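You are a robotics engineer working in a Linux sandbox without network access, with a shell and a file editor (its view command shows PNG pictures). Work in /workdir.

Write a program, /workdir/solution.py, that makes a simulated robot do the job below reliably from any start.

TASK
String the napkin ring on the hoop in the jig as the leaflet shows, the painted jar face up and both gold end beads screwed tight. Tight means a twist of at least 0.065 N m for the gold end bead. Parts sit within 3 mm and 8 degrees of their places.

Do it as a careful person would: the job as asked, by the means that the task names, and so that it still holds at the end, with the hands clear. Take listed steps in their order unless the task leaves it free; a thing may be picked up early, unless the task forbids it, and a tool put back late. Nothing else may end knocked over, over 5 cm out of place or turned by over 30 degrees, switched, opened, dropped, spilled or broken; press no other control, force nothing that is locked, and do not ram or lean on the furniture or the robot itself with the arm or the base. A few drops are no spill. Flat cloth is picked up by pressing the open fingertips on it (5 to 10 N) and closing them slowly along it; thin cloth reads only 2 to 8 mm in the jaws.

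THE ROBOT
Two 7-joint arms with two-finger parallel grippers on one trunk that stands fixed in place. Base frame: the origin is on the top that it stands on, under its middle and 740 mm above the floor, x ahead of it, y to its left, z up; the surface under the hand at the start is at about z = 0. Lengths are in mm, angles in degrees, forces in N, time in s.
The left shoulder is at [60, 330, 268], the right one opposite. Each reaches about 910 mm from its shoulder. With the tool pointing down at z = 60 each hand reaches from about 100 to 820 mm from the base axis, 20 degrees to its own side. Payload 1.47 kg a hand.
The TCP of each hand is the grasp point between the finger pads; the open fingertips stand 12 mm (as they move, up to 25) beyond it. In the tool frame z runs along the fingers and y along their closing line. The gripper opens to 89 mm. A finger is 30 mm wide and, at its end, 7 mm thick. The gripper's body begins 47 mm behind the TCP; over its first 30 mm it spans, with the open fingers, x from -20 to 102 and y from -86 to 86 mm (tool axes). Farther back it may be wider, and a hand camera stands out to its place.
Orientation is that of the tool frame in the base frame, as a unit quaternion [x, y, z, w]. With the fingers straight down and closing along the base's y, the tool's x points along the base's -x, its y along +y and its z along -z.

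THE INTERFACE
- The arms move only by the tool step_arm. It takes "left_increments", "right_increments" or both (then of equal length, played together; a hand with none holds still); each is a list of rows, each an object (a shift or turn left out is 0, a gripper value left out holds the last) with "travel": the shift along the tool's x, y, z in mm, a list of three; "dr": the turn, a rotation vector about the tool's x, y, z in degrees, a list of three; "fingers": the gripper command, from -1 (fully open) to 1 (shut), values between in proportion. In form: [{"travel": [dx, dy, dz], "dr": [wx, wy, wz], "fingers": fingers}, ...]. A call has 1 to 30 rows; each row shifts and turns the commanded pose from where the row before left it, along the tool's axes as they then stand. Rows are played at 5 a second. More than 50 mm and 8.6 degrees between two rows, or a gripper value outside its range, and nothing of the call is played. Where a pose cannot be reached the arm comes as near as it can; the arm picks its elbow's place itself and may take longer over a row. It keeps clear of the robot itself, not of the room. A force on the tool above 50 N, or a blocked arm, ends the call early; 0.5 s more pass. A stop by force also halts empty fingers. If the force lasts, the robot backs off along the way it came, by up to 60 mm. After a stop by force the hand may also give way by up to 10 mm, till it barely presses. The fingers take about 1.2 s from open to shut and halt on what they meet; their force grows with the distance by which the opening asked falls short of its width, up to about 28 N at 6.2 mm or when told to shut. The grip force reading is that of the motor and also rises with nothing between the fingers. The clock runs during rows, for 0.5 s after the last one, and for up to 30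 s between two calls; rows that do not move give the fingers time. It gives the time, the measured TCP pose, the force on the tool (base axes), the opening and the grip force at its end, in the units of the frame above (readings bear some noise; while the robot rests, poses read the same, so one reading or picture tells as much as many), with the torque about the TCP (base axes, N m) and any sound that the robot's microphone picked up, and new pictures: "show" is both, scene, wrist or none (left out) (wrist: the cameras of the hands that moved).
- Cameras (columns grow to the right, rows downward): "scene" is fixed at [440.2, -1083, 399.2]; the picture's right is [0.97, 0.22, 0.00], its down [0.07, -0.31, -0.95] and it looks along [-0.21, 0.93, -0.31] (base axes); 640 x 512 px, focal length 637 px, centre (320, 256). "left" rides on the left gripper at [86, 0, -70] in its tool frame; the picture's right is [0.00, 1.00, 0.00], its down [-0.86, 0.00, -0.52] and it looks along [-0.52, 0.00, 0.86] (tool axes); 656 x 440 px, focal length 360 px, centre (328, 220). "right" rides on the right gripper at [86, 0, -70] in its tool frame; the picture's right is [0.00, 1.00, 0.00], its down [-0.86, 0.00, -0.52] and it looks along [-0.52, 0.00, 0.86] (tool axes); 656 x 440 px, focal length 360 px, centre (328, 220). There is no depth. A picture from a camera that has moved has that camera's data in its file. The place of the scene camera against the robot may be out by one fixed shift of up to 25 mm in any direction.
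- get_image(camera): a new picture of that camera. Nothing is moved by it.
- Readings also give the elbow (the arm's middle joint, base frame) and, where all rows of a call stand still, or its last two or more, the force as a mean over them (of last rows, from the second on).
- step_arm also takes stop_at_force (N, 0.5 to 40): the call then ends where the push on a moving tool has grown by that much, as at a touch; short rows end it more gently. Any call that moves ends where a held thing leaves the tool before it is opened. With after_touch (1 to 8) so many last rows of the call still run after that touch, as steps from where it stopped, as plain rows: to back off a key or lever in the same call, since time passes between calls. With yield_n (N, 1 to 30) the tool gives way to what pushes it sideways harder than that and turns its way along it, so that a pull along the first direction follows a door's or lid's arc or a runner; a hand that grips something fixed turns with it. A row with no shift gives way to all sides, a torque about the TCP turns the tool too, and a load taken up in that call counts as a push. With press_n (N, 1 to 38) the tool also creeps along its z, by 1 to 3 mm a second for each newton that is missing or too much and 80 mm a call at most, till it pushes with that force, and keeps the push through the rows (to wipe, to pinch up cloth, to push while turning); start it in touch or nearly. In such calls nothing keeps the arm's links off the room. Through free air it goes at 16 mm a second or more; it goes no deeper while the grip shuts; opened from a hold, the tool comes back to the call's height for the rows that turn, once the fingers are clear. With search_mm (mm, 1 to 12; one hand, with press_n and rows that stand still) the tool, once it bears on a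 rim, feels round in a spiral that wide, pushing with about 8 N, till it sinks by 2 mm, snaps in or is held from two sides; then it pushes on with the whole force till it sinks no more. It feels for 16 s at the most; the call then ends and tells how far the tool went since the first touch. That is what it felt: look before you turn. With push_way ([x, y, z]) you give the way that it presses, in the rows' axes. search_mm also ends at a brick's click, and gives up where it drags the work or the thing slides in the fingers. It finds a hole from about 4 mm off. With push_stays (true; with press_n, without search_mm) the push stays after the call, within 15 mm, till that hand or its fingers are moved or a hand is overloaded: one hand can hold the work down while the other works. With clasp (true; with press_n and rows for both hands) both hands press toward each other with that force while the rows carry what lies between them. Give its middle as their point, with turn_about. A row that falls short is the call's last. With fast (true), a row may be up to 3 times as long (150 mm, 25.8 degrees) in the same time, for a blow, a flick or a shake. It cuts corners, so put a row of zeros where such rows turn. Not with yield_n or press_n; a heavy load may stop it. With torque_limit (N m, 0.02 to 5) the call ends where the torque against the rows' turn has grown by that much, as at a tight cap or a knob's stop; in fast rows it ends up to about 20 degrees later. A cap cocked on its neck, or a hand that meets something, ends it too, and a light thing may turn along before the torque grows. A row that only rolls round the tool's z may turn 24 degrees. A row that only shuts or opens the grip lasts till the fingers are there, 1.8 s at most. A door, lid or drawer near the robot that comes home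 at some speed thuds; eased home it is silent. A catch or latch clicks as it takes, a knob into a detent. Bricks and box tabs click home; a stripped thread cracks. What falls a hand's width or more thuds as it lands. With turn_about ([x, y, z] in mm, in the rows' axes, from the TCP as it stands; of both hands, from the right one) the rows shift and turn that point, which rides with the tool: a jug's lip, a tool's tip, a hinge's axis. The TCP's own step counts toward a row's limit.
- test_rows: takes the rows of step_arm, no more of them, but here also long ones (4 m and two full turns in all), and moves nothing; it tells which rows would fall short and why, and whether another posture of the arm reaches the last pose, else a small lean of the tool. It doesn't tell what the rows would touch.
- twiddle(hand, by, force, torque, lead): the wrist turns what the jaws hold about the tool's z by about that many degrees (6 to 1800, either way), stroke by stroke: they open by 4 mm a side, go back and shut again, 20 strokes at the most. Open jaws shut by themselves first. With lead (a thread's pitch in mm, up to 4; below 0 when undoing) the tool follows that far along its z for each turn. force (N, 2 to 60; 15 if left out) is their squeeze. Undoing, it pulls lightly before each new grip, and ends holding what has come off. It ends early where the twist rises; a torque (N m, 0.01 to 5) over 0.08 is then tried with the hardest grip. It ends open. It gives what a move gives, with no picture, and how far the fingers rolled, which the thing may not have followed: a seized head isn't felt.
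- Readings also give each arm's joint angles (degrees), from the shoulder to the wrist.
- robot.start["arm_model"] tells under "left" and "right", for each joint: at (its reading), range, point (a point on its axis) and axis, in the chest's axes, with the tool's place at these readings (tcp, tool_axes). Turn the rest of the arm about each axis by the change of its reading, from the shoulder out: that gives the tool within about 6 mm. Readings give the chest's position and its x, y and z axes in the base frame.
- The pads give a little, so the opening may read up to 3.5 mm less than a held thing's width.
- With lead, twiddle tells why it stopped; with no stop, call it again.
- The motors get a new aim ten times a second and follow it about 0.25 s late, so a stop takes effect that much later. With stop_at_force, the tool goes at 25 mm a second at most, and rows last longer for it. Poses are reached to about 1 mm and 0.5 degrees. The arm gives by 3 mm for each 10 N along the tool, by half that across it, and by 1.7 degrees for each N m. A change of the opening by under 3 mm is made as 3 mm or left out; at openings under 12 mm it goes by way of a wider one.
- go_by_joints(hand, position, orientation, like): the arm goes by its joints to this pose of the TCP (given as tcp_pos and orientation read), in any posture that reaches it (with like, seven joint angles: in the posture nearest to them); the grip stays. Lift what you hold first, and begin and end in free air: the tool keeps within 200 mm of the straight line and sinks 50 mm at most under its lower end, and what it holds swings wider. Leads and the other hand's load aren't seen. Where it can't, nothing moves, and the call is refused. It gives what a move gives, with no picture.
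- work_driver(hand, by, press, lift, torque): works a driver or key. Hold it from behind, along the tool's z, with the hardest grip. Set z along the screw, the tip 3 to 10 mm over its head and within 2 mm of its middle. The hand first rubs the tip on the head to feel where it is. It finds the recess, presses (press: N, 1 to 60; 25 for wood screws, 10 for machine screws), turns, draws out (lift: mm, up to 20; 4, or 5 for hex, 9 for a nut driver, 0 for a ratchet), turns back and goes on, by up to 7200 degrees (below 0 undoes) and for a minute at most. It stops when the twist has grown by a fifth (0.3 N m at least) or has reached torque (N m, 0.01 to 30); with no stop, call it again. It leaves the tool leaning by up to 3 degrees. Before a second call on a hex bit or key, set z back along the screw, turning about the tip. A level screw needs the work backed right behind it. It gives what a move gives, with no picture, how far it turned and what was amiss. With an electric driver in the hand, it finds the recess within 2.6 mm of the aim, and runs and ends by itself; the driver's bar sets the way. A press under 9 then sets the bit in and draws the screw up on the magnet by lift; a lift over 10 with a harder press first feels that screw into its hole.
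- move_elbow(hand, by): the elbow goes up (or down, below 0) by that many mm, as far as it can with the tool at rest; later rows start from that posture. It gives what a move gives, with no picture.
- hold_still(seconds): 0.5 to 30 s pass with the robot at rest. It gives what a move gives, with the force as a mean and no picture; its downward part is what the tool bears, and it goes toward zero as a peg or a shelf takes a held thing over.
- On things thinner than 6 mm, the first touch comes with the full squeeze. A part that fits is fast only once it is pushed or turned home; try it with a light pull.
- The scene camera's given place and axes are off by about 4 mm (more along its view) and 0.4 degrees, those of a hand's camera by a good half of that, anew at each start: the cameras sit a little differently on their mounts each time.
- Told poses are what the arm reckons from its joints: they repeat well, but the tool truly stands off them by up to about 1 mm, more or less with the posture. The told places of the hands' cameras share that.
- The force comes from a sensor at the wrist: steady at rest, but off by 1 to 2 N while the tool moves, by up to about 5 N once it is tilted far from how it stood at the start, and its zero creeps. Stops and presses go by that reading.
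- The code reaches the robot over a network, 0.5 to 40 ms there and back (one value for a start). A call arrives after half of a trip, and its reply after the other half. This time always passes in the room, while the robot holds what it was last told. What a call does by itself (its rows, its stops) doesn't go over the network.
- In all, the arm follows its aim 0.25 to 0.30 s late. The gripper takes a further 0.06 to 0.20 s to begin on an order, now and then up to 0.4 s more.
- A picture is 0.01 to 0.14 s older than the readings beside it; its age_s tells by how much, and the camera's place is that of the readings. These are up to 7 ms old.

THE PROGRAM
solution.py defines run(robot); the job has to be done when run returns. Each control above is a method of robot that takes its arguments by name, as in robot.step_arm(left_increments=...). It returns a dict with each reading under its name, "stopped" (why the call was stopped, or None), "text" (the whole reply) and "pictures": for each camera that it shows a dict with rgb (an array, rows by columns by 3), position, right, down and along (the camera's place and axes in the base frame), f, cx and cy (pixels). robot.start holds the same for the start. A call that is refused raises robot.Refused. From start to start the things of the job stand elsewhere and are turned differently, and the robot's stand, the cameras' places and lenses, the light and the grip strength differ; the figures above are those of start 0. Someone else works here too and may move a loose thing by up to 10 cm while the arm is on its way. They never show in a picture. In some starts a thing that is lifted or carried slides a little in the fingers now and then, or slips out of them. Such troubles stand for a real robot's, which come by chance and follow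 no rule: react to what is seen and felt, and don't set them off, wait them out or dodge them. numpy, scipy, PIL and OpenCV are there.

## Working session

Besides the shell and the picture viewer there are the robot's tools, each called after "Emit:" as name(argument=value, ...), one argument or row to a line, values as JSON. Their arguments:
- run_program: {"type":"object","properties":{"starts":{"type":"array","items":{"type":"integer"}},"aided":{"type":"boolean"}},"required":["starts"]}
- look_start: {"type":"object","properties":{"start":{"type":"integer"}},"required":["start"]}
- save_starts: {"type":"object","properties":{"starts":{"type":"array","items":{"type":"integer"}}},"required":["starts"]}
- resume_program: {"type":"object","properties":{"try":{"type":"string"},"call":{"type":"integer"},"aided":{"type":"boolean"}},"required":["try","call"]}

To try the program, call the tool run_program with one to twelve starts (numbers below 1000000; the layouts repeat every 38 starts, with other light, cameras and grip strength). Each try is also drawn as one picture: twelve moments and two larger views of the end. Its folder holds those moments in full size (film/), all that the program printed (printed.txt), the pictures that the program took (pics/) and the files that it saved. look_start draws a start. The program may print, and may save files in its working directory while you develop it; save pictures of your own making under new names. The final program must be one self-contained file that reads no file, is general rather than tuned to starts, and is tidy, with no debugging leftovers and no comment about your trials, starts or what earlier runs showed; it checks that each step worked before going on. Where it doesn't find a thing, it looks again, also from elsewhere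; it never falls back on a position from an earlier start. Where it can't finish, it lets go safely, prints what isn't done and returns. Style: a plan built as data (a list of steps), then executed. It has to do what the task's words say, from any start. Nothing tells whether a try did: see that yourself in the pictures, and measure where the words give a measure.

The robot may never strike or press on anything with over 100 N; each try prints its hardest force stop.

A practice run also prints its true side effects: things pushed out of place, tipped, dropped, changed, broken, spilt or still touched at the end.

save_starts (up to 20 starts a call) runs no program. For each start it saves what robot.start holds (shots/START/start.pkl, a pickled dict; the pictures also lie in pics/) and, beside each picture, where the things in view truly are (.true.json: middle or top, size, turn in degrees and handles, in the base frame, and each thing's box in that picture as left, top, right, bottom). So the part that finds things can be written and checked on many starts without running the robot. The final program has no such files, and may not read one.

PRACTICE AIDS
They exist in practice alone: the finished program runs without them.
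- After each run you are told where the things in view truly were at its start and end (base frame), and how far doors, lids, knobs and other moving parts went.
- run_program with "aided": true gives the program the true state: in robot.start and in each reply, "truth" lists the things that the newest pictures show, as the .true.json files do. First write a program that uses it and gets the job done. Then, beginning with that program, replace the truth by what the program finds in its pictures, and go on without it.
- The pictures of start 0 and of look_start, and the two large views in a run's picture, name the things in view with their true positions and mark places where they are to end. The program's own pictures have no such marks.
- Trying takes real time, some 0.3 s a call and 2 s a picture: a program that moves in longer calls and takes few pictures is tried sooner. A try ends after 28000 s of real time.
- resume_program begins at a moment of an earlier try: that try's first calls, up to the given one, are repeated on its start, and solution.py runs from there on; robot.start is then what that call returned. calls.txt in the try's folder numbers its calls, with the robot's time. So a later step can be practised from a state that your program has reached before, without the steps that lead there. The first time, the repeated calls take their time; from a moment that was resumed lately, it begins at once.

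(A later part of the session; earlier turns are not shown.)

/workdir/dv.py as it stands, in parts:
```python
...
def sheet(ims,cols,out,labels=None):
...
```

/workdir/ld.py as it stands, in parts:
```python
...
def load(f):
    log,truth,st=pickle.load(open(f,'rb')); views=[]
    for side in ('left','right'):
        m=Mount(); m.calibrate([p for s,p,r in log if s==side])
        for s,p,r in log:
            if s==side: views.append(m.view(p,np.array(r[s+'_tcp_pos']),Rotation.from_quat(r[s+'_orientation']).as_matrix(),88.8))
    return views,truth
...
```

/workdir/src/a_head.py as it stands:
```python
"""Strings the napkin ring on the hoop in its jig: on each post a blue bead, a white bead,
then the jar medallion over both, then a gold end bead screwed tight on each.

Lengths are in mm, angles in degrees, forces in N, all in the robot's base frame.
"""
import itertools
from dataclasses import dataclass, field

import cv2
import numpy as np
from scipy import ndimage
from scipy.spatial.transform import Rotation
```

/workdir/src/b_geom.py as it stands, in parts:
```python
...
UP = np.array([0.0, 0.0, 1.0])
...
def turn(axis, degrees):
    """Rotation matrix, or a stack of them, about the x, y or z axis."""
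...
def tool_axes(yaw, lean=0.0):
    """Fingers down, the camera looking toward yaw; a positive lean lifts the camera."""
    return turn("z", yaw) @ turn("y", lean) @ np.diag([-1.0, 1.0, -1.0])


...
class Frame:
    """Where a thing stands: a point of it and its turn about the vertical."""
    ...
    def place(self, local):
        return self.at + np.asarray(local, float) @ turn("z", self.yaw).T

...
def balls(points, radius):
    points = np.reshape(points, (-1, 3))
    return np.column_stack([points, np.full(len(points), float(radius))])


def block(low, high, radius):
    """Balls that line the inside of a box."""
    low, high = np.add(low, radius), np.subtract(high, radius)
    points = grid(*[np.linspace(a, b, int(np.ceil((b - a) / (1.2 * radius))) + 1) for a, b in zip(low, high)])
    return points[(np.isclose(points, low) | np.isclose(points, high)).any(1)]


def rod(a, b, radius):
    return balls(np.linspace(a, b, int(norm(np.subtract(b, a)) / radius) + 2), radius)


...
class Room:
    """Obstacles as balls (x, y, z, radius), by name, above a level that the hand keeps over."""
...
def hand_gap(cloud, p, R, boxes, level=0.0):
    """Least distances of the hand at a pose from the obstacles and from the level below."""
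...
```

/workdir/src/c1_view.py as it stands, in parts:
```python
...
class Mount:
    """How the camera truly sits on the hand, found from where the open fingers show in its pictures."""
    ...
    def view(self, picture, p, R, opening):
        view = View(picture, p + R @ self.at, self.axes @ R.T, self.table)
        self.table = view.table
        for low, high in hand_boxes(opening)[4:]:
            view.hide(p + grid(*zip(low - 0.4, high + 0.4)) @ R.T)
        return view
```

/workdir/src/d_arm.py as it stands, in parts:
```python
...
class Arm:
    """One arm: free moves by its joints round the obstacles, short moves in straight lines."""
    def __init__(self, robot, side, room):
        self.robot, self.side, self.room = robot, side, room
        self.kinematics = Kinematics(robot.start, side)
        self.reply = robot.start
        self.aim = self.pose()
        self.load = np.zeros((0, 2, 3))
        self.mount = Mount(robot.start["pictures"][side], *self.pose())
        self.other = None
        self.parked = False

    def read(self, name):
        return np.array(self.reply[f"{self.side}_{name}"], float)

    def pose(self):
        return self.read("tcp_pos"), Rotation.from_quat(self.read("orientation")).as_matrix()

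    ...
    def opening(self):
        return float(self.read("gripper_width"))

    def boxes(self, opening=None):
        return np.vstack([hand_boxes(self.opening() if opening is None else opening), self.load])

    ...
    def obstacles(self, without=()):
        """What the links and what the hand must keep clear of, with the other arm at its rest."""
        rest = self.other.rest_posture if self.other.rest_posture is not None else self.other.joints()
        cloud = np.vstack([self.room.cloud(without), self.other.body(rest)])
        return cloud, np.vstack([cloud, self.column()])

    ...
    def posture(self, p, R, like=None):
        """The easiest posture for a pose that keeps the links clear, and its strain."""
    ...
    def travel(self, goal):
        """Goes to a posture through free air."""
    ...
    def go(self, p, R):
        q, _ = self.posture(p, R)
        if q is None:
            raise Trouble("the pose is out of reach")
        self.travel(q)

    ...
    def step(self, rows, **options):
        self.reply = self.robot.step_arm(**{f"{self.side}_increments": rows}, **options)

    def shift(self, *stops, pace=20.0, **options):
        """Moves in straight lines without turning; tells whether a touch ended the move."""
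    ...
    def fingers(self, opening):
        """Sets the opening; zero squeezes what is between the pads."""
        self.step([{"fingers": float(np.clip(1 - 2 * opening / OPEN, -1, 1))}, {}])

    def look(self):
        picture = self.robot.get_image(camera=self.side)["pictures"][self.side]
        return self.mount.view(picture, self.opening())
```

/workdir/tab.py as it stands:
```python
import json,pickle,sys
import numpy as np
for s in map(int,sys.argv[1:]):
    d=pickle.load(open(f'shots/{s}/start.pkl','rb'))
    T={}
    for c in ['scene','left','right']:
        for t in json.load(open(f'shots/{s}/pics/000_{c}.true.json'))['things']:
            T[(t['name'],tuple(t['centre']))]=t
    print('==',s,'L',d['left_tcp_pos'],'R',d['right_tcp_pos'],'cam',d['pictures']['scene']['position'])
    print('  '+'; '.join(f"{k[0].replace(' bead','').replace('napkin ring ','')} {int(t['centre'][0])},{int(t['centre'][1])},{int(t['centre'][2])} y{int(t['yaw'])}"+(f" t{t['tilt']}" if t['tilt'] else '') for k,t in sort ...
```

View /workdir/start0/pics/000_scene.png

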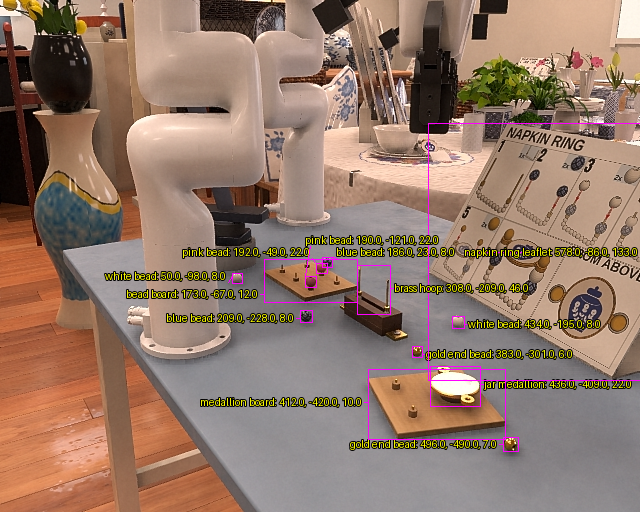

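```bash
cd /workdir; python3 tab.py $(seq 2 37) | grep -v '^==' | cat -n | sed 's/^ *//' | awk '{ $1=$1+1; print }'; ls runs/010_start114 runs/010_start114/pics
```

```text
2 bead board 320,-140,12 y1; blue 206,12,8 y-143; blue 320,-166,22 y1; brass hoop 465,-80,46 y0; gold end 525,13,6 y-110; gold end 530,-244,14 y129; jar medallion 551,-150,22 y13; medallion board 558,-176,10 y13; leaflet 560,213,133 y10; pink 319,-114,22 y1; pink 370,-165,22 y1; white 270,-167,22 y1; white 625,52,8 y2
3 bead board 634,187,12 y-154; blue 611,155,16 y-79; blue 786,-25,8 y-137; brass hoop 535,80,46 y180; gold end 330,4,6 y62; gold end 399,162,6 y0; jar medallion 398,38,22 y-180; medallion board 398,65,10 y-180; leaflet 518,-188,133 y162; pink 578,188,22 y-154; pink 645,164,22 y-154; white 588,3,8 y148; white 727,196,8 y91 t180
4 bead board 281,261,12 y-76; blue 256,255,22 y-76; blue 294,316,22 y-76; brass hoop 220,35,46 y-90; gold end 188,34,6 y-131; gold end 321,-61,6 y-154; jar medallion 135,-141,22 y-53; leaflet 512,69,133 y-88; pink 269,207,22 y-76; pink 307,268,22 y-76; white 244,303,22 y-76; white 345,208,16 y66
5 bead board 159,21,12 y-97; blue 133,24,22 y-97; blue 318,183,8 y23; brass hoop 270,-115,46 y-90; gold end 241,-205,6 y81; jar medallion 367,-308,22 y-78; medallion board 341,-314,10 y-78; leaflet 554,-28,133 y-88; pink 128,-26,22 y-97; pink 185,18,22 y-97; white 139,73,22 y-97; white 402,-169,8 y23
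6 bead board 648,182,12 y169; blue 653,207,22 y169; blue 708,125,16 y-12; brass hoop 535,80,46 y180; gold end 260,84,6 y149; gold end 571,40,6 y27; jar medallion 357,108,22 y-173; medallion board 354,135,10 y-173; leaflet 595,-182,133 y167; pink 604,217,22 y169; pink 643,156,22 y169; white 449,125,8 y7 t66; white 702,198,22 y169
7 blue 135,146,22 y-93; gold end 219,-165,6 y10; jar medallion 288,-274,22 y-86; medallion board 261,-276,10 y-86; leaflet 515,-69,133 y-91; white 215,26,8 y122; white 266,-42,8 y-121
8 bead board 663,110,12 y-159; blue 536,104,8 y-111; blue 727,122,16 y-91; brass hoop 435,80,46 y180; gold end 213,204,6 y73; gold end 462,42,6 y-55; jar medallion 218,51,22 y-173; medallion board 214,78,10 y-173; leaflet 505,-180,133 y164; pink 607,116,22 y-159; pink 673,86,22 y-159; white 345,-3,8 y-1; white 687,148,16 y159
9 bead board 285,-66,12 y4; blue 207,1,8 y-123 t90; blue 310,-171,8 y-61; brass hoop 465,-80,46 y0; gold end 557,23,6 y-110; gold end 578,55,6 y-81; jar medallion 695,-58,22 y-7; medallion board 692,-84,10 y-7; leaflet 558,189,133 y1; pink 283,-40,22 y4; pink 337,-89,22 y4; white 237,-95,22 y4; white 448,-25,8 y35
10 bead board 253,159,12 y-122; blue 231,173,22 y-122; blue 313,227,8 y-4; brass hoop 220,-65,46 y-90; gold end 141,-138,6 y-82; jar medallion 236,-222,22 y-89; medallion board 209,-222,10 y-89; leaflet 497,16,133 y-86; pink 205,130,22 y-122; pink 275,145,22 y-122; white 273,187,16 y-112; white 355,-55,8 y50
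11 bead board 138,-160,12 y-34; blue 32,-203,8 y-57; blue 87,4,8 y-74; brass hoop 237,-279,46 y-45; gold end 249,-447,6 y87; gold end 284,-406,6 y-47 t129; jar medallion 405,-373,22 y-63; leaflet 439,-65,133 y-28; pink 152,-138,22 y-34; pink 164,-209,22 y-34; white 108,-164,16 y59 t114; white 194,-166,22 y-34
12 blue 752,154,22 y-179; blue 823,82,16 y146; brass hoop 535,80,46 y180; gold end 275,174,6 y5; gold end 525,0,6 y0; jar medallion 345,41,22 y-177; medallion board 344,68,10 y-177; leaflet 555,-145,133 y180; white 438,55,8 y81; white 589,152,8 y-136
13 bead board 177,-34,12 y-79; blue 178,32,16 y-146; brass hoop 270,-115,46 y-90; gold end 188,-230,6 y149; gold end 405,-309,6 y110; jar medallion 339,-273,22 y-92; medallion board 312,-271,10 y-92; leaflet 550,-115,133 y-83; pink 161,-88,22 y-79; pink 202,-29,22 y-79; white 150,130,8 y55; white 320,-107,8 y-109
14 bead board 349,-178,12 y-24; blue 196,14,8 y165; blue 329,-215,16 y68; brass hoop 465,-80,46 y0; gold end 491,-22,6 y66; gold end 655,-175,7 y129 t57; jar medallion 595,-59,22 y7; medallion board 599,-85,10 y7; leaflet 582,162,133 y-7; pink 359,-154,22 y-24; pink 384,-222,22 y-24; white 292,-181,22 y-24; white 375,-27,8 y38
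15 bead board 695,62,12 y178; blue 707,72,16 y-4; blue 817,-15,8 y-177; brass hoop 535,80,46 y180; gold end 288,-39,6 y163; gold end 437,82,6 y-113 t180; jar medallion 329,143,22 y173; medallion board 332,170,10 y173; leaflet 672,-151,133 y180; pink 646,89,22 y178; pink 695,36,22 y178; white 524,18,8 y-18; white 688,147,8 y131
16 bead board 361,404,12 y-149; blue 348,426,22 y-149; blue 507,316,8 y43; brass hoop 251,223,46 y-135; gold end 325,287,6 y26; medallion board 118,125,10 y-158; leaflet 497,69,133 y-133; pink 305,401,22 y-149; pink 374,381,22 y-149; white 380,248,8 y84; white 477,425,8 y31 t90
17 bead board 224,-114,12 y6; blue 138,-14,8 y146 t66; blue 226,-140,22 y6; brass hoop 465,-80,46 y0; gold end 410,-9,6 y81; gold end 738,-177,6 y119; jar medallion 624,-116,22 y-28; medallion board 611,-140,10 y-28; leaflet 567,200,133 y5; pink 221,-88,22 y6; pink 276,-135,22 y6; white 177,-145,22 y6; white 378,-77,8 y-45
18 blue 73,27,8 y-135 t114; blue 239,-120,8 y72 t114; brass hoop 308,-209,46 y-45; gold end 252,-192,6 y62; gold end 563,-320,6 y-128; jar medallion 470,-252,22 y-27; medallion board 458,-276,10 y-27; leaflet 575,-106,133 y-49; pink 184,-6,22 y-26; pink 206,-75,22 y-26; white 116,-31,22 y-26; white 406,-143,8 y10
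19 bead board 161,-8,12 y-54; blue 140,-23,22 y-54; blue 184,100,8 y10; brass hoop 272,-173,46 y-45; gold end 325,-238,6 y22; gold end 365,-407,14 y-62; jar medallion 397,-326,22 y-62; medallion board 373,-339,10 y-62; leaflet 483,25,133 y-30; pink 169,-64,22 y-54; pink 182,7,22 y-54; white 110,17,22 y-54; white 392,-153,8 y175
20 bead board 706,157,12 y-159; blue 683,202,16 y-30; blue 811,134,8 y-19 t90; brass hoop 535,80,46 y180; gold end 259,154,6 y89; gold end 631,24,6 y65; jar medallion 369,135,22 y-177; medallion board 367,162,10 y-177; leaflet 571,-171,133 y-174; pink 650,163,22 y-159; pink 715,133,22 y-159; white 548,-11,8 y-130; white 743,199,22 y-159
21 bead board 239,-210,12 y-25; blue 199,-139,16 y-19; blue 218,-272,8 y-130; brass hoop 415,-80,46 y0; gold end 471,-182,6 y13; gold end 681,-135,6 y-106; jar medallion 593,-82,22 y14; medallion board 599,-108,10 y14; leaflet 345,155,133 y3; pink 250,-187,22 y-25; pink 274,-255,22 y-25; white 312,-94,8 y104; white 433,-21,8 y139
22 bead board 212,123,12 y-89; blue 391,159,8 y-19; brass hoop 270,-115,46 y-90; gold end 300,-382,6 y60; jar medallion 235,-272,22 y-104; leaflet 572,-132,133 y-99; pink 186,72,22 y-89; pink 238,123,22 y-89; white 185,172,22 y-89; white 384,-78,8 y-161
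23 bead board 695,209,12 y-167; blue 770,180,16 y-77; blue 822,-36,8 y140; brass hoop 535,80,46 y180; gold end 271,-6,6 y114; gold end 418,44,6 y100; jar medallion 324,105,22 y-157; medallion board 313,130,10 y-157; leaflet 572,-225,133 y-164; pink 640,223,22 y-167; pink 701,184,22 y-167; white 635,-7,8 y-155; white 737,246,22 y-167
24 bead board 161,-38,12 y-44; blue 74,-87,8 y142; blue 153,105,8 y-120; brass hoop 272,-173,46 y-45; gold end 237,-302,6 y-176; gold end 439,-397,6 y57; jar medallion 307,-322,22 y-29; medallion board 294,-346,10 y-29; leaflet 438,-6,133 y-49; pink 178,-19,22 y-44
25 blue 124,-46,8 y-66; blue 147,-250,8 y-114; brass hoop 237,-279,46 y-45; gold end 204,-309,6 y48; gold end 440,-482,6 y19; jar medallion 339,-398,22 y-52; medallion board 318,-414,10 y-52; leaflet 490,-162,133 y-34; white 125,-204,8 y-45; white 223,-199,8 y134
26 bead board 188,34,12 y-35; blue 71,-94,8 y87; blue 103,104,8 y-99; brass hoop 272,-173,46 y-45; gold end 330,-298,6 y-175; gold end 393,-361,14 y-104; jar medallion 445,-289,22 y-55; medallion board 422,-305,10 y-55; leaflet 535,-24,133 y-51; pink 203,55,22 y-35; pink 213,-17,22 y-35; white 132,41,22 y-35; white 354,-70,8 y-56
27 bead board 163,80,12 y-58; blue 141,67,22 y-58; blue 191,163,8 y137 t90; gold end 185,-337,14 y88; gold end 356,-149,6 y126; jar medallion 259,-266,22 y-78; medallion board 233,-272,10 y-78; leaflet 516,-44,133 y-96; white 315,-117,8 y-127
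28 bead board 281,-56,12 y2; blue 173,-44,8 y116; blue 258,-121,8 y-50; brass hoop 465,-80,46 y0; gold end 542,-161,6 y23; gold end 710,-178,6 y-154; jar medallion 616,-8,22 y-27; medallion board 604,-32,10 y-27; leaflet 539,168,133 y1; pink 281,-30,22 y2; pink 332,-80,22 y2; white 320,-165,8 y-157; white 422,-14,8 y-63
29 bead board 618,182,12 y149; blue 631,205,22 y149; blue 804,-8,8 y-42; brass hoop 535,80,46 y180; gold end 264,133,6 y-163; gold end 360,-34,6 y7; jar medallion 434,173,22 y-164; medallion board 427,199,10 y-164; leaflet 619,-168,133 y-179; pink 589,230,22 y149; pink 605,160,22 y149; white 528,-35,8 y-143; white 681,216,8 y-89
30 bead board 138,-103,12 y-45; blue 88,-18,8 y-153; blue 162,-308,8 y3; brass hoop 272,-244,46 y-45; gold end 481,-294,6 y-133; gold end 486,-407,6 y23; jar medallion 400,-342,22 y-69; medallion board 375,-351,10 y-69; leaflet 520,-99,133 y-46; pink 155,-156,22 y-45; pink 156,-84,22 y-45; white 68,-199,8 y159; white 377,-156,8 y-11
31 bead board 700,176,12 y-149; blue 664,243,8 y59 t90; blue 784,-36,8 y96; brass hoop 535,80,46 y180; gold end 309,-25,6 y79; gold end 443,171,6 y-5; jar medallion 365,156,22 y163; medallion board 374,182,10 y163; leaflet 619,-195,133 y170; pink 644,173,22 y-149; pink 713,154,22 y-149; white 623,50,8 y144; white 730,224,22 y-149
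32 blue 114,97,8 y87; blue 157,-141,16 y75; brass hoop 272,-173,46 y-45; gold end 223,-102,6 y-160; gold end 523,-285,6 y109; jar medallion 337,-330,22 y-40; medallion board 320,-350,10 y-40; leaflet 525,-23,133 y-63; pink 131,-258,22 y-69; white 104,-196,16 y138; white 295,-88,8 y82
33 blue 63,-158,22 y-35; blue 148,3,8 y8; brass hoop 272,-244,46 y-45; gold end 211,-221,6 y-153; gold end 357,-158,6 y-90; jar medallion 427,-419,22 y-78; medallion board 400,-425,10 y-78; leaflet 481,-40,133 y-48; pink 93,-115,22 y-35; pink 104,-187,22 y-35; white 22,-129,22 y-35; white 134,-144,22 y-35
34 bead board 138,-103,12 y-45; blue 59,-127,8 y-63; blue 91,-11,8 y35; brass hoop 272,-244,46 y-45; gold end 469,-279,6 y30; gold end 504,-286,6 y154; jar medallion 455,-420,22 y-79; medallion board 429,-425,10 y-79; leaflet 490,-85,133 y-45; pink 155,-156,22 y-45; pink 156,-84,22 y-45; white 84,-86,22 y-45; white 249,-149,8 y118
35 bead board 111,-131,12 y-28; blue 120,10,8 y-69; blue 168,-104,16 y122; brass hoop 272,-244,46 y-45; gold end 196,-206,6 y-135; gold end 455,-448,6 y-51; jar medallion 411,-318,22 y-53; medallion board 390,-334,10 y-53; leaflet 440,-21,133 y-30; pink 123,-108,22 y-28; pink 143,-177,22 y-28; white 54,-130,22 y-28; white 338,-207,8 y117
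36 bead board 138,-103,12 y-45; blue 139,6,8 y-27; blue 172,-218,8 y33; brass hoop 272,-244,46 y-45; gold end 303,-397,6 y143; gold end 377,-466,6 y89; jar medallion 441,-325,22 y-62; medallion board 417,-338,10 y-62; leaflet 408,-1,133 y-39; pink 155,-156,22 y-45; pink 156,-84,22 y-45; white 264,-185,8 y157; white 351,-214,8 y2
37 bead board 138,-103,12 y-45; blue 62,-164,8 y37; blue 101,43,8 y33; brass hoop 272,-244,46 y-45; gold end 307,-425,6 y-70; gold end 496,-336,6 y-10; jar medallion 419,-384,22 y-33; medallion board 405,-407,10 y-33; leaflet 496,-64,133 y-34; pink 155,-156,22 y-45; pink 156,-84,22 y-45; white 115,-226,8 y-36; white 346,-322,8 y121
runs/010_start114:
calls.txt
film
film.png
log.pkl
pics
printed.txt
solution.py

runs/010_start114/pics:
000_left.json
000_left.png
000_right.json
000_right.png
000_scene.json
000_scene.png
006_left.json
006_left.png
008_left.json
008_left.png
011_left.json
011_left.png
013_left.json
013_left.png
017_right.json
017_right.png
019_right.json
019_right.png
021_right.json
021_right.png
024_right.json
024_right.png
```

```bash
cd /workdir; python3 - <<'E'
s=open('src/d_arm.py').read()
s=s.replace('''Mount(robot.start["pictures"][side], *self.pose())''','Mount()')
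s=s.replace('''self.mount.view(picture, self.opening())''','self.mount.view(picture, *self.pose(), self.opening())')
open('src/d_arm.py','w').write(s)
E
cat > src/x_lib.py <<'E'

import pickle
LOG=[]
def T(robot,arm,name=None):
    r=robot.get_image(camera=arm.side)
    return [t for t in r['truth'] if name is None or name in t['name']]
def show(arm,tag=''):
    r=arm.reply
    print(tag,'t%.1f'%r['t'],'p',arm.read('tcp_pos'),'F',arm.read('wrist_force'),'M',arm.read('moment'),'w',arm.opening(),'g',arm.read('finger_force'),r['stopped'])
def snap(arm,tag):
    r=arm.robot.get_image(camera=arm.side)
    LOG.append((tag,arm.side,r['pictures'][arm.side],{k:v for k,v in arm.reply.items() if k not in('pictures','truth')},r.get('truth')))
    return r
def save(): pickle.dump(LOG,open('log.pkl','wb'))
def setup(robot):
    room=Room(); room.level=285
    L,Rr=Arm(robot,'left',room),Arm(robot,'right',room); L.other,Rr.other=Rr,L
    for arm in (L,Rr):
        p=arm.aim[0]
        if p[2]<330: arm.shift(np.array([p[0],p[1],330]),pace=30)
    for arm,s in ((L,1),(Rr,-1)):
        q,_=arm.posture(arm.kinematics.shoulder*[1,1,0]+[220,s*250,350],tool_axes(-s*150))
        arm.travel(q); arm.rest_posture=q; arm.parked=True
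    room.level=0
    return room,L,Rr
def furnish(room,leaf,hoop):
    f=Frame(np.array([leaf[0],leaf[1],0.]),leaf[2])
    pts=[[x,-96.5+u*135,u*265] for x in np.linspace(-205,205,28) for u in np.linspace(0.03,1,20)]
    room.things['leaf']=balls(f.place(np.array(pts)+[0,8,0]),14)
    h=Frame(np.array([hoop[0],hoop[1],0.]),hoop[2])
    room.things['jig']=balls(h.place(block((-49,-18,0),(49,18,30),5)),6)
    room.things['posts']=np.vstack([rod(h.place([s*35,0,30]),h.place([s*35,0,80]),3) for s in(-1,1)])
    return h
def best(arm,p,yaws,lean=0):
    o=[]
    for y in yaws:
        R=tool_axes(y,lean); q,s=arm.posture(p,R)
        if q is not None:
            g=hand_gap(arm.obstacles()[1],p,R,arm.boxes(30),-99)[0]
            o.append((s+(99 if g<5 else 0),y))
    return tool_axes(min(o)[1],lean)
def pick(arm,c,yaws=range(0,360,15),deep=20.5,op=32,lean=0,R=None):
    c=np.array(c,float)
    if R is None: R=best(arm,c+deep*UP,yaws,lean)
    p=c-deep*R[:,2]
    arm.go(p+70*UP,R); arm.fingers(op)
    arm.shift(p+12*UP); arm.shift(p,pace=5,stop_at_force=6); show(arm,'down')
    arm.fingers(0); show(arm,'shut')
    arm.shift(p+15*UP,pace=5); arm.shift(p+90*UP); show(arm,'up')
    return R
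E
cat > src/x1.py <<'E'
def run(robot):
    room,L,A=setup(robot)
    h=furnish(room,(560,213,10),(465,-80,0))
    try:
        for c,post,seat,off in (((206,12,8),-1,45,0),((320,-166,22),1,45,2.0)):
            pick(A,c); snap(A,'held')
            tip=h.place([35*post,0,81])+[off,0,0]
            R=best(A,tip+30*UP,range(0,360,15))
            A.go(tip+(20.5+8+25)*UP,R); show(A,'over')
            A.shift(tip+(20.5+8+4)*UP,pace=8); snap(A,'over')
            t=A.shift(tip+(20.5+8-10)*UP,pace=2,stop_at_force=3); show(A,'in'); r=snap(A,'in')
            print([(t['name'],t['centre'],t['tilt']) for t in r['truth'] if 'blue' in t['name']])
            if t:
                A.step([{}]*3,press_n=4,search_mm=4); print(A.reply['text']); A.aim=(A.pose()[0],A.aim[1]); snap(A,'searched')
            p=A.aim[0].copy(); p[2]=seat+20.5-3
            A.shift(p,pace=4,stop_at_force=4); show(A,'seat')
            A.fingers(30); A.shift(A.aim[0]+70*UP); r=snap(A,'done')
            print([(t['name'],t['centre'],t['tilt']) for t in r['truth'] if 'blue' in t['name']])
    finally: save()
E
cat src/a_head.py src/b_geom.py src/c1_view.py src/d_arm.py src/x_lib.py src/x1.py > solution.py
```

```text
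(no output)
```

Emit:
run_program(
  starts=[2],
  aided=true,
)

```text
start 2: the program ran to its end; ended at 55 s after 38 calls; force stops 0; side effects: none; picture: runs/011_start2/film.png
truly, at the start (base frame, mm): white bead middle [270.0, -167.0, 22.0], turned 1.0 degrees; blue bead middle [320.0, -166.0, 22.0], turned 1.0 degrees; blue bead middle [206.0, 12.0, 8.0], turned -143.0 degrees; white bead middle [625.0, 52.0, 8.0], turned 2.0 degrees; jar medallion middle [551.0, -150.0, 22.0], turned 13.0 degrees; gold end bead middle [525.0, 13.0, 6.0], turned -110.0 degrees; gold end bead middle [530.0, -244.0, 14.0], turned 129.0 degrees; brass hoop middle [465.0, -80.0, 46.0], turned 0.0 degrees; napkin ring leaflet middle [560.0, 213.0, 133.0], turned 10.0 degrees; pink bead middle [319.0, -114.0, 22.0], turned 1.0 degrees; pink bead middle [370.0, -165.0, 22.0], turned 1.0 degrees; medallion board middle [558.0, -176.0, 10.0], turned 13.0 degrees; bead board middle [320.0, -140.0, 12.0], turned 1.0 degrees
truly, at the end (base frame, mm): white bead middle [270.0, -167.0, 22.0], turned 1.0 degrees; blue bead middle [502.0, -79.0, 46.0], turned 175.0 degrees; blue bead middle [432.0, -79.0, 49.0], turned 22.0 degrees; white bead middle [625.0, 52.0, 8.0], turned 2.0 degrees; jar medallion middle [551.0, -150.0, 22.0], turned 13.0 degrees; gold end bead middle [525.0, 13.0, 6.0], turned -110.0 degrees; gold end bead middle [530.0, -244.0, 14.0], turned 129.0 degrees; brass hoop middle [466.0, -79.0, 48.0], turned 0.0 degrees; medallion board middle [558.0, -176.0, 10.0], turned 13.0 degrees; pink bead middle [370.0, -165.0, 22.0], turned 1.0 degrees; pink bead middle [319.0, -114.0, 22.0], turned 1.0 degrees; bead board middle [320.0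, -140.0, 12.0], turned 1.0 degrees; napkin ring leaflet middle [560.0, 213.0, 133.0], turned 10.0 degrees
down t16.8 p [205.7  11.8  28.6] F [0.1 0.  0.2] M [-0.01  0.03  0.  ] w 32.0 g 0.0 None
shut t18.1 p [205.6  11.8  28.6] F [0.1 0.1 0.3] M [-0.01  0.03  0.  ] w 17.2 g 27.9 None
up t20.6 p [205.9  11.9 119.3] F [0.  0.3 0.1] M [-0.05  0.02 -0.01] w 17.2 g 28.6 None
over t25.2 p [430.3 -80.  134.7] F [0.  0.1 0.1] M [-0.02  0.01 -0.01] w 17.2 g 27.5 None
in t28.3 p [429.7 -80.2  99.1] F [-0.1  0.  -0.1] M [0. 0. 0.] w 17.2 g 27.5 None
[('blue bead', [320.0, -166.0, 22.0], 0), ('blue bead', [430.0, -79.0, 79.0], 0)]
seat t31.1 p [430.3 -79.7  66.6] F [-0.1 -0.1  0.5] M [-0.02  0.01 -0.01] w 17.2 g 28.0 stopped in row 10 (right hand): the force on the tool changed by as much as was asked; the commanded pose now lies on the row's line, as far along as the tool got
[('blue bead', [320.0, -166.0, 22.0], 0), ('blue bead', [430.0, -79.0, 46.0], 0)]
down t38.6 p [ 319.9 -166.4   42.6] F [-0.1  0.1  0.1] M [-0.01 -0.01  0.  ] w 30.4 g 0.0 None
shut t39.9 p [ 319.9 -166.4   42.5] F [-0.1  0.   0. ] M [-0.01 -0.01  0.  ] w 16.8 g 27.8 None
up t42.4 p [ 319.9 -165.8  132.9] F [-0.1  0.2 -0.1] M [-0.03  0.    0.  ] w 16.8 g 28.1 None
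over t46.7 p [502.2 -80.4 134.4] F [-0.3  0.   0.2] M [-0.01 -0.04 -0.01] w 16.8 g 27.9 None
in t49.8 p [501.6 -80.3  99.6] F [-0.4  0.1  0.1] M [-0.02 -0.01  0.  ] w 16.8 g 28.0 None
[('blue bead', [502.0, -80.0, 80.0], 0), ('blue bead', [431.0, -79.0, 47.0], 1)]
seat t52.5 p [501.3 -80.1  65.8] F [-0.2  0.   0.1] M [ 0.   -0.02 -0.01] w 16.4 g 28.0 stopped in row 10 (right hand): the force on the tool changed by as much as was asked; the commanded pose now lies on the row's line, as far along as the tool got
[('blue bead', [502.0, -79.0, 46.0], 2), ('blue bead', [432.0, -79.0, 49.0], 2)]
```

View /workdir/runs/011_start2/film.png

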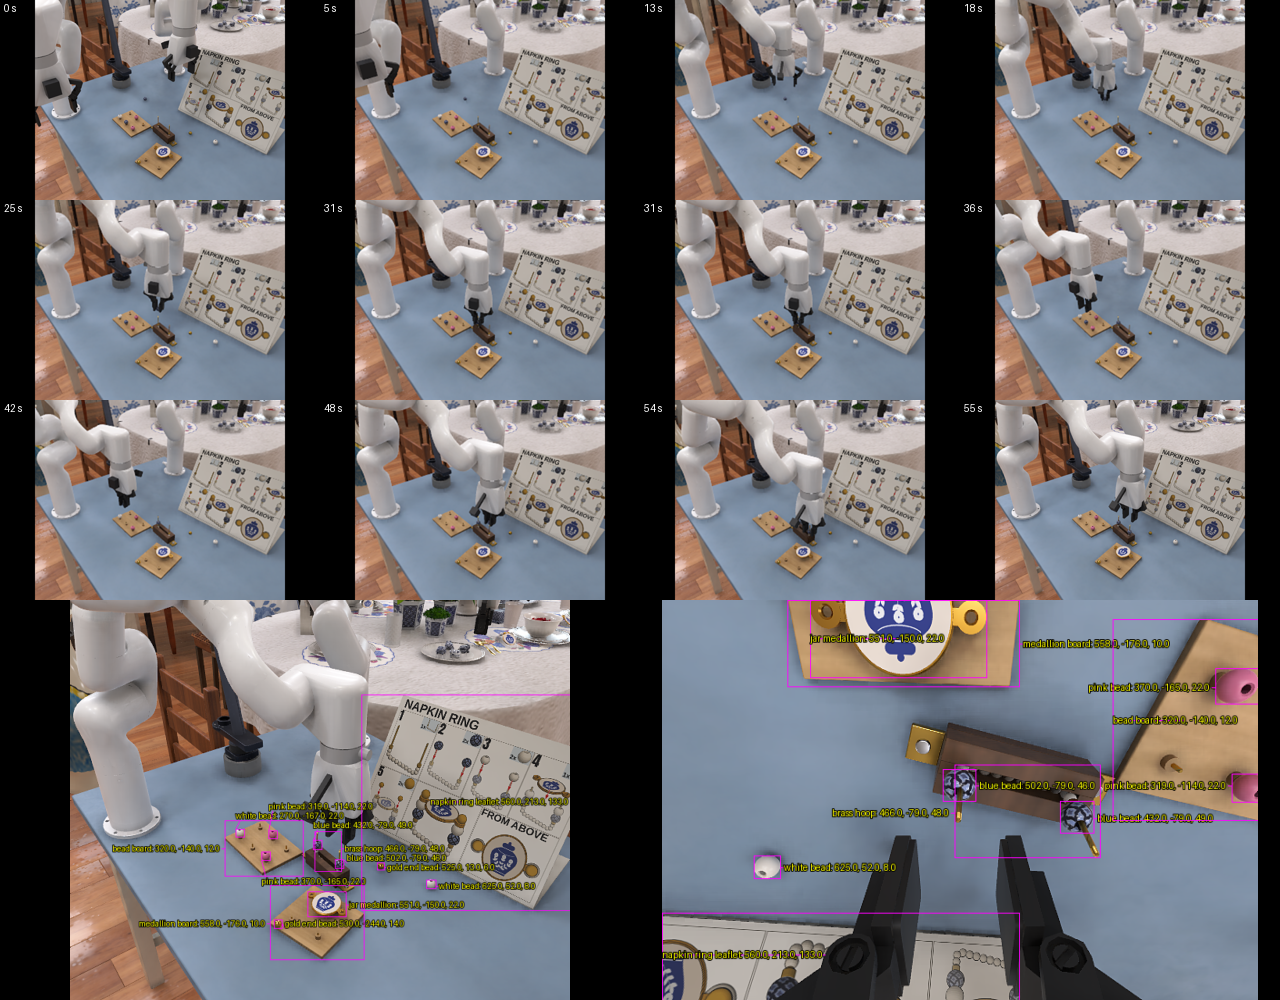

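```bash
cd /workdir; cat > lg.py <<'E'
import sys,pickle,cv2,numpy as np,dv
# lg.py run cols scale [x0,y0,x1,y1] [tags]
L=pickle.load(open(sys.argv[1]+'/log.pkl','rb')); cols=int(sys.argv[2]); sc=float(sys.argv[3])
box=list(map(int,sys.argv[4].split(','))) if len(sys.argv)>4 else [0,0,656,440]
tags=sys.argv[5:]
E=[e for e in L if not tags or any(e[0].startswith(t) for t in tags)]
dv.sheet([cv2.resize(e[2]['rgb'][box[1]:box[3],box[0]:box[2]],None,fx=sc,fy=sc,interpolation=cv2.INTER_CUBIC if sc>1 else cv2.INTER_AREA) for e in E],cols,'v/lg.png',[e[0] for e in E])
E
python3 lg.py runs/011_start2 4 1.5 208,160,448,440
```

```text
(no output)
```

View /workdir/v/lg.png

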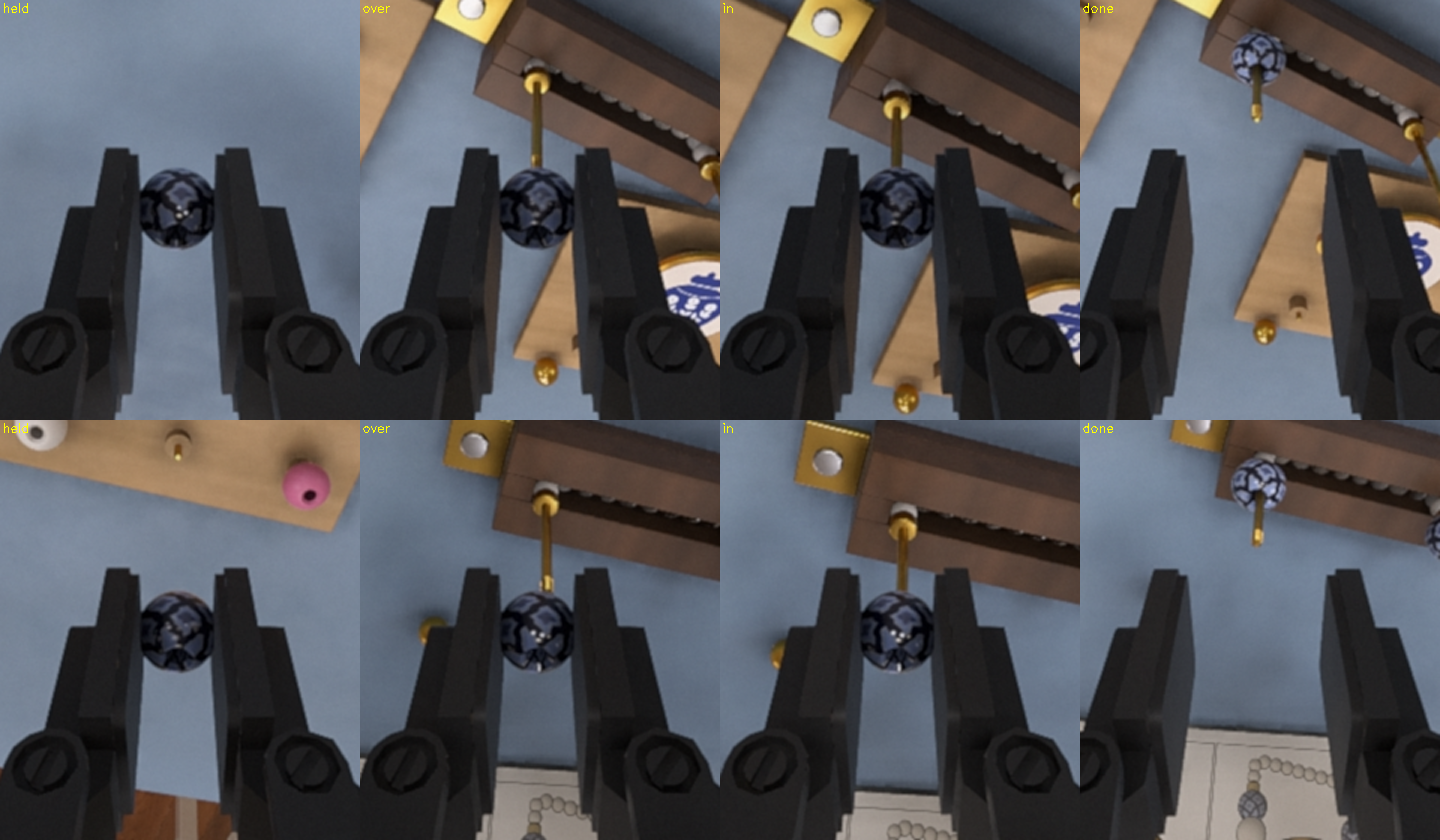

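```bash
cd /workdir; cat > src/x1.py <<'E'
def tr(r,*names): print('   ',[(t['name'][:5],t['centre'],t['yaw'],t['tilt']) for t in r['truth'] if any(n in t['name'] for n in names)])
def run(robot):
    room,L,A=setup(robot)
    h=furnish(room,(560,213,10),(465,-80,0))
    try:
        for c,post,seat in (((206,12,8),-1,45),((320,-166,22),1,45),((270,-167,22),-1,61),((625,52,8),1,61)):
            pick(A,c)
            tip=h.place([35*post,0,81])
            R=best(A,tip+30*UP,(90,-90))
            A.go(tip+(20.5+8+25)*UP,R)
            A.shift(tip+(20.5+8+8)*UP,pace=8); snap(A,'over')
            p=A.aim[0].copy(); p[2]=seat+20.5-3
            A.shift(p,pace=4,stop_at_force=3); show(A,'seat')
            A.fingers(30); A.shift(A.aim[0]+70*UP); r=snap(A,'done'); tr(r,'hoop','blue','white')
        R=best(A,np.array([551,-150,40.]),(13,193))
        pick(A,(551,-150,22.3),deep=16,op=74,R=R); tr(snap(A,'med'),'jar')
        mid=h.place([0,0,81]); R=turn('z',-13)@R
        A.go(mid+(16+2+25)*UP,R); A.shift(mid+(16+2+6)*UP,pace=8); tr(snap(A,'medover'),'jar')
        A.shift(mid+(16+2-16)*UP,pace=2,stop_at_force=4); show(A,'seat'); tr(snap(A,'medin'),'jar','hoop')
        A.fingers(72); A.shift(A.aim[0]+70*UP); tr(snap(A,'done'),'jar','hoop')
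        pick(A,(525,13,6.5),deep=21.3,op=26); tr(snap(A,'gold'),'gold')
        tip=h.place([-35,0,81]); R=best(A,tip+30*UP,(90,-90))
        A.go(tip+(21.3+6.5+25)*UP,R); A.shift(tip+(21.3+6.5+6)*UP,pace=8); tr(snap(A,'goldover'),'gold')
        A.shift(tip+(21.3+6.5-10)*UP,pace=2,stop_at_force=3); show(A,'seat'); tr(snap(A,'goldin'),'gold','hoop')
        for i in range(6):
            A.reply=robot.twiddle(hand='right',by=360,force=20,torque=0.08,lead=1.0); print(A.reply['text'] if i==0 else A.reply['text'][:300]); show(A); tr(snap(A,'tw'),'gold','hoop')
    finally: save()
E
cat src/a_head.py src/b_geom.py src/c1_view.py src/d_arm.py src/x_lib.py src/x1.py > solution.py
```

```text
(no output)
```

Emit:
run_program(
  starts=[2],
  aided=true,
)

```text
start 2: the program ran to its end; ended at 142 s after 101 calls; force stops 0; side effects: ring hoop is still touched; picture: runs/012_start2/film.png
truly, at the start (base frame, mm): white bead middle [270.0, -167.0, 22.0], turned 1.0 degrees; blue bead middle [320.0, -166.0, 22.0], turned 1.0 degrees; blue bead middle [206.0, 12.0, 8.0], turned -143.0 degrees; white bead middle [625.0, 52.0, 8.0], turned 2.0 degrees; jar medallion middle [551.0, -150.0, 22.0], turned 13.0 degrees; gold end bead middle [525.0, 13.0, 6.0], turned -110.0 degrees; gold end bead middle [530.0, -244.0, 14.0], turned 129.0 degrees; brass hoop middle [465.0, -80.0, 46.0], turned 0.0 degrees; napkin ring leaflet middle [560.0, 213.0, 133.0], turned 10.0 degrees; pink bead middle [319.0, -114.0, 22.0], turned 1.0 degrees; pink bead middle [370.0, -165.0, 22.0], turned 1.0 degrees; medallion board middle [558.0, -176.0, 10.0], turned 13.0 degrees; bead board middle [320.0, -140.0, 12.0], turned 1.0 degrees
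truly, at the end (base frame, mm): white bead middle [430.0, -80.0, 63.0], turned -66.0 degrees; blue bead middle [501.0, -79.0, 46.0], turned 164.0 degrees; blue bead middle [431.0, -79.0, 46.0], turned -8.0 degrees; white bead middle [500.0, -80.0, 63.0], turned -23.0 degrees; jar medallion middle [466.0, -79.0, 73.0], turned 0.0 degrees; gold end bead middle [441.0, 1.0, 6.0], turned -109.0 degrees; gold end bead middle [530.0, -244.0, 14.0], turned 129.0 degrees; brass hoop middle [465.0, -80.0, 46.0], turned 0.0 degrees; pink bead middle [370.0, -165.0, 22.0], turned 1.0 degrees; pink bead middle [319.0, -114.0, 22.0], turned 1.0 degrees; bead board middle [320.0, -140.0, 12.0], turned 1.0 degrees; medallion board middle [558.0, -176.0, 10.0], turned 13.0 degrees; napkin ring leaflet middle [560.0, 213.0, 133.0], turned 10.0 degrees
joint angles: [-44.4, -28.1, -3.1, 123.4, -1.6, 8
 t134.2 p [430.1 -79.8 104.6] F [ 0.  -0.2  0.4] M [ 0.02  0.03 -0.01] w 0.0 g 23.0 the jaws are shut, and hold nothing
    [('gold ', [441.0, 1.0, 6.0], -109.0, 0), ('gold ', [530.0, -244.0, 14.0], 129.0, 0), ('brass', [465.0, -80.0, 46.0], 0.0, 0)]
t: 136.3
left_tcp_pos: [280.1, 579.9, 349.8]
left_orientation: [0.966, 0.26, 0.001, -0.001]
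left_wrist_force: [-0.1, 0.4, 0.5]
left_mean force: [-0.25, 0.41, 0.34]
left_moment: [-0.06, -0.01, 0.0]
left_gripper_width: 88.8
left_finger_force: 0.1
left_joint angles: [-44.4, -28.1, -3.1, 123.4, -1.6, 84
 t136.3 p [430.1 -79.8 104.6] F [ 0.1 -0.2  0.4] M [0.03 0.04 0.  ] w 0.0 g 22.5 the jaws are shut, and hold nothing
    [('gold ', [441.0, 1.0, 6.0], -109.0, 0), ('gold ', [530.0, -244.0, 14.0], 129.0, 0), ('brass', [465.0, -80.0, 46.0], 0.0, 0)]
t: 138.3
left_tcp_pos: [280.1, 579.9, 349.8]
left_orientation: [0.966, 0.26, 0.001, -0.001]
left_wrist_force: [-0.1, 0.5, 0.3]
left_mean force: [-0.28, 0.42, 0.31]
left_moment: [-0.07, -0.01, 0.0]
left_gripper_width: 88.8
left_finger_force: 0.0
left_joint angles: [-44.4, -28.1, -3.1, 123.4, -1.6, 84
 t138.3 p [430.1 -79.8 104.6] F [ 0.1 -0.3  0.4] M [0.03 0.04 0.  ] w 0.0 g 22.7 the jaws are shut, and hold nothing
    [('gold ', [441.0, 1.0, 6.0], -109.0, 0), ('gold ', [530.0, -244.0, 14.0], 129.0, 0), ('brass', [465.0, -80.0, 46.0], 0.0, 0)]
t: 140.4
left_tcp_pos: [280.1, 579.9, 349.8]
left_orientation: [0.966, 0.26, 0.001, -0.001]
left_wrist_force: [-0.3, 0.4, 0.1]
left_mean force: [-0.3, 0.45, 0.31]
left_moment: [-0.06, -0.05, 0.0]
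left_gripper_width: 88.8
left_finger_force: 0.1
left_joint angles: [-44.4, -28.1, -3.1, 123.4, -1.6, 84.
 t140.4 p [430.1 -79.8 104.6] F [ 0.2 -0.3  0.4] M [0.02 0.05 0.  ] w 0.0 g 22.8 the jaws are shut, and hold nothing
    [('gold ', [441.0, 1.0, 6.0], -109.0, 0), ('gold ', [530.0, -244.0, 14.0], 129.0, 0), ('brass', [465.0, -80.0, 46.0], 0.0, 0)]
t: 142.4
left_tcp_pos: [280.1, 579.9, 349.8]
left_orientation: [0.966, 0.26, 0.001, -0.001]
left_wrist_force: [-0.2, 0.5, 0.3]
left_mean force: [-0.32, 0.45, 0.29]
left_moment: [-0.07, -0.04, 0.0]
left_gripper_width: 88.8
left_finger_force: 0.1
left_joint angles: [-44.4, -28.1, -3.1, 123.4, -1.6, 84
 t142.4 p [430.1 -79.8 104.6] F [ 0.1 -0.3  0.5] M [ 0.04  0.04 -0.01] w 0.0 g 22.5 the jaws are shut, and hold nothing
    [('gold ', [441.0, 1.0, 6.0], -109.0, 0), ('gold ', [530.0, -244.0, 14.0], 129.0, 0), ('brass', [465.0, -80.0, 46.0], 0.0, 0)]
```

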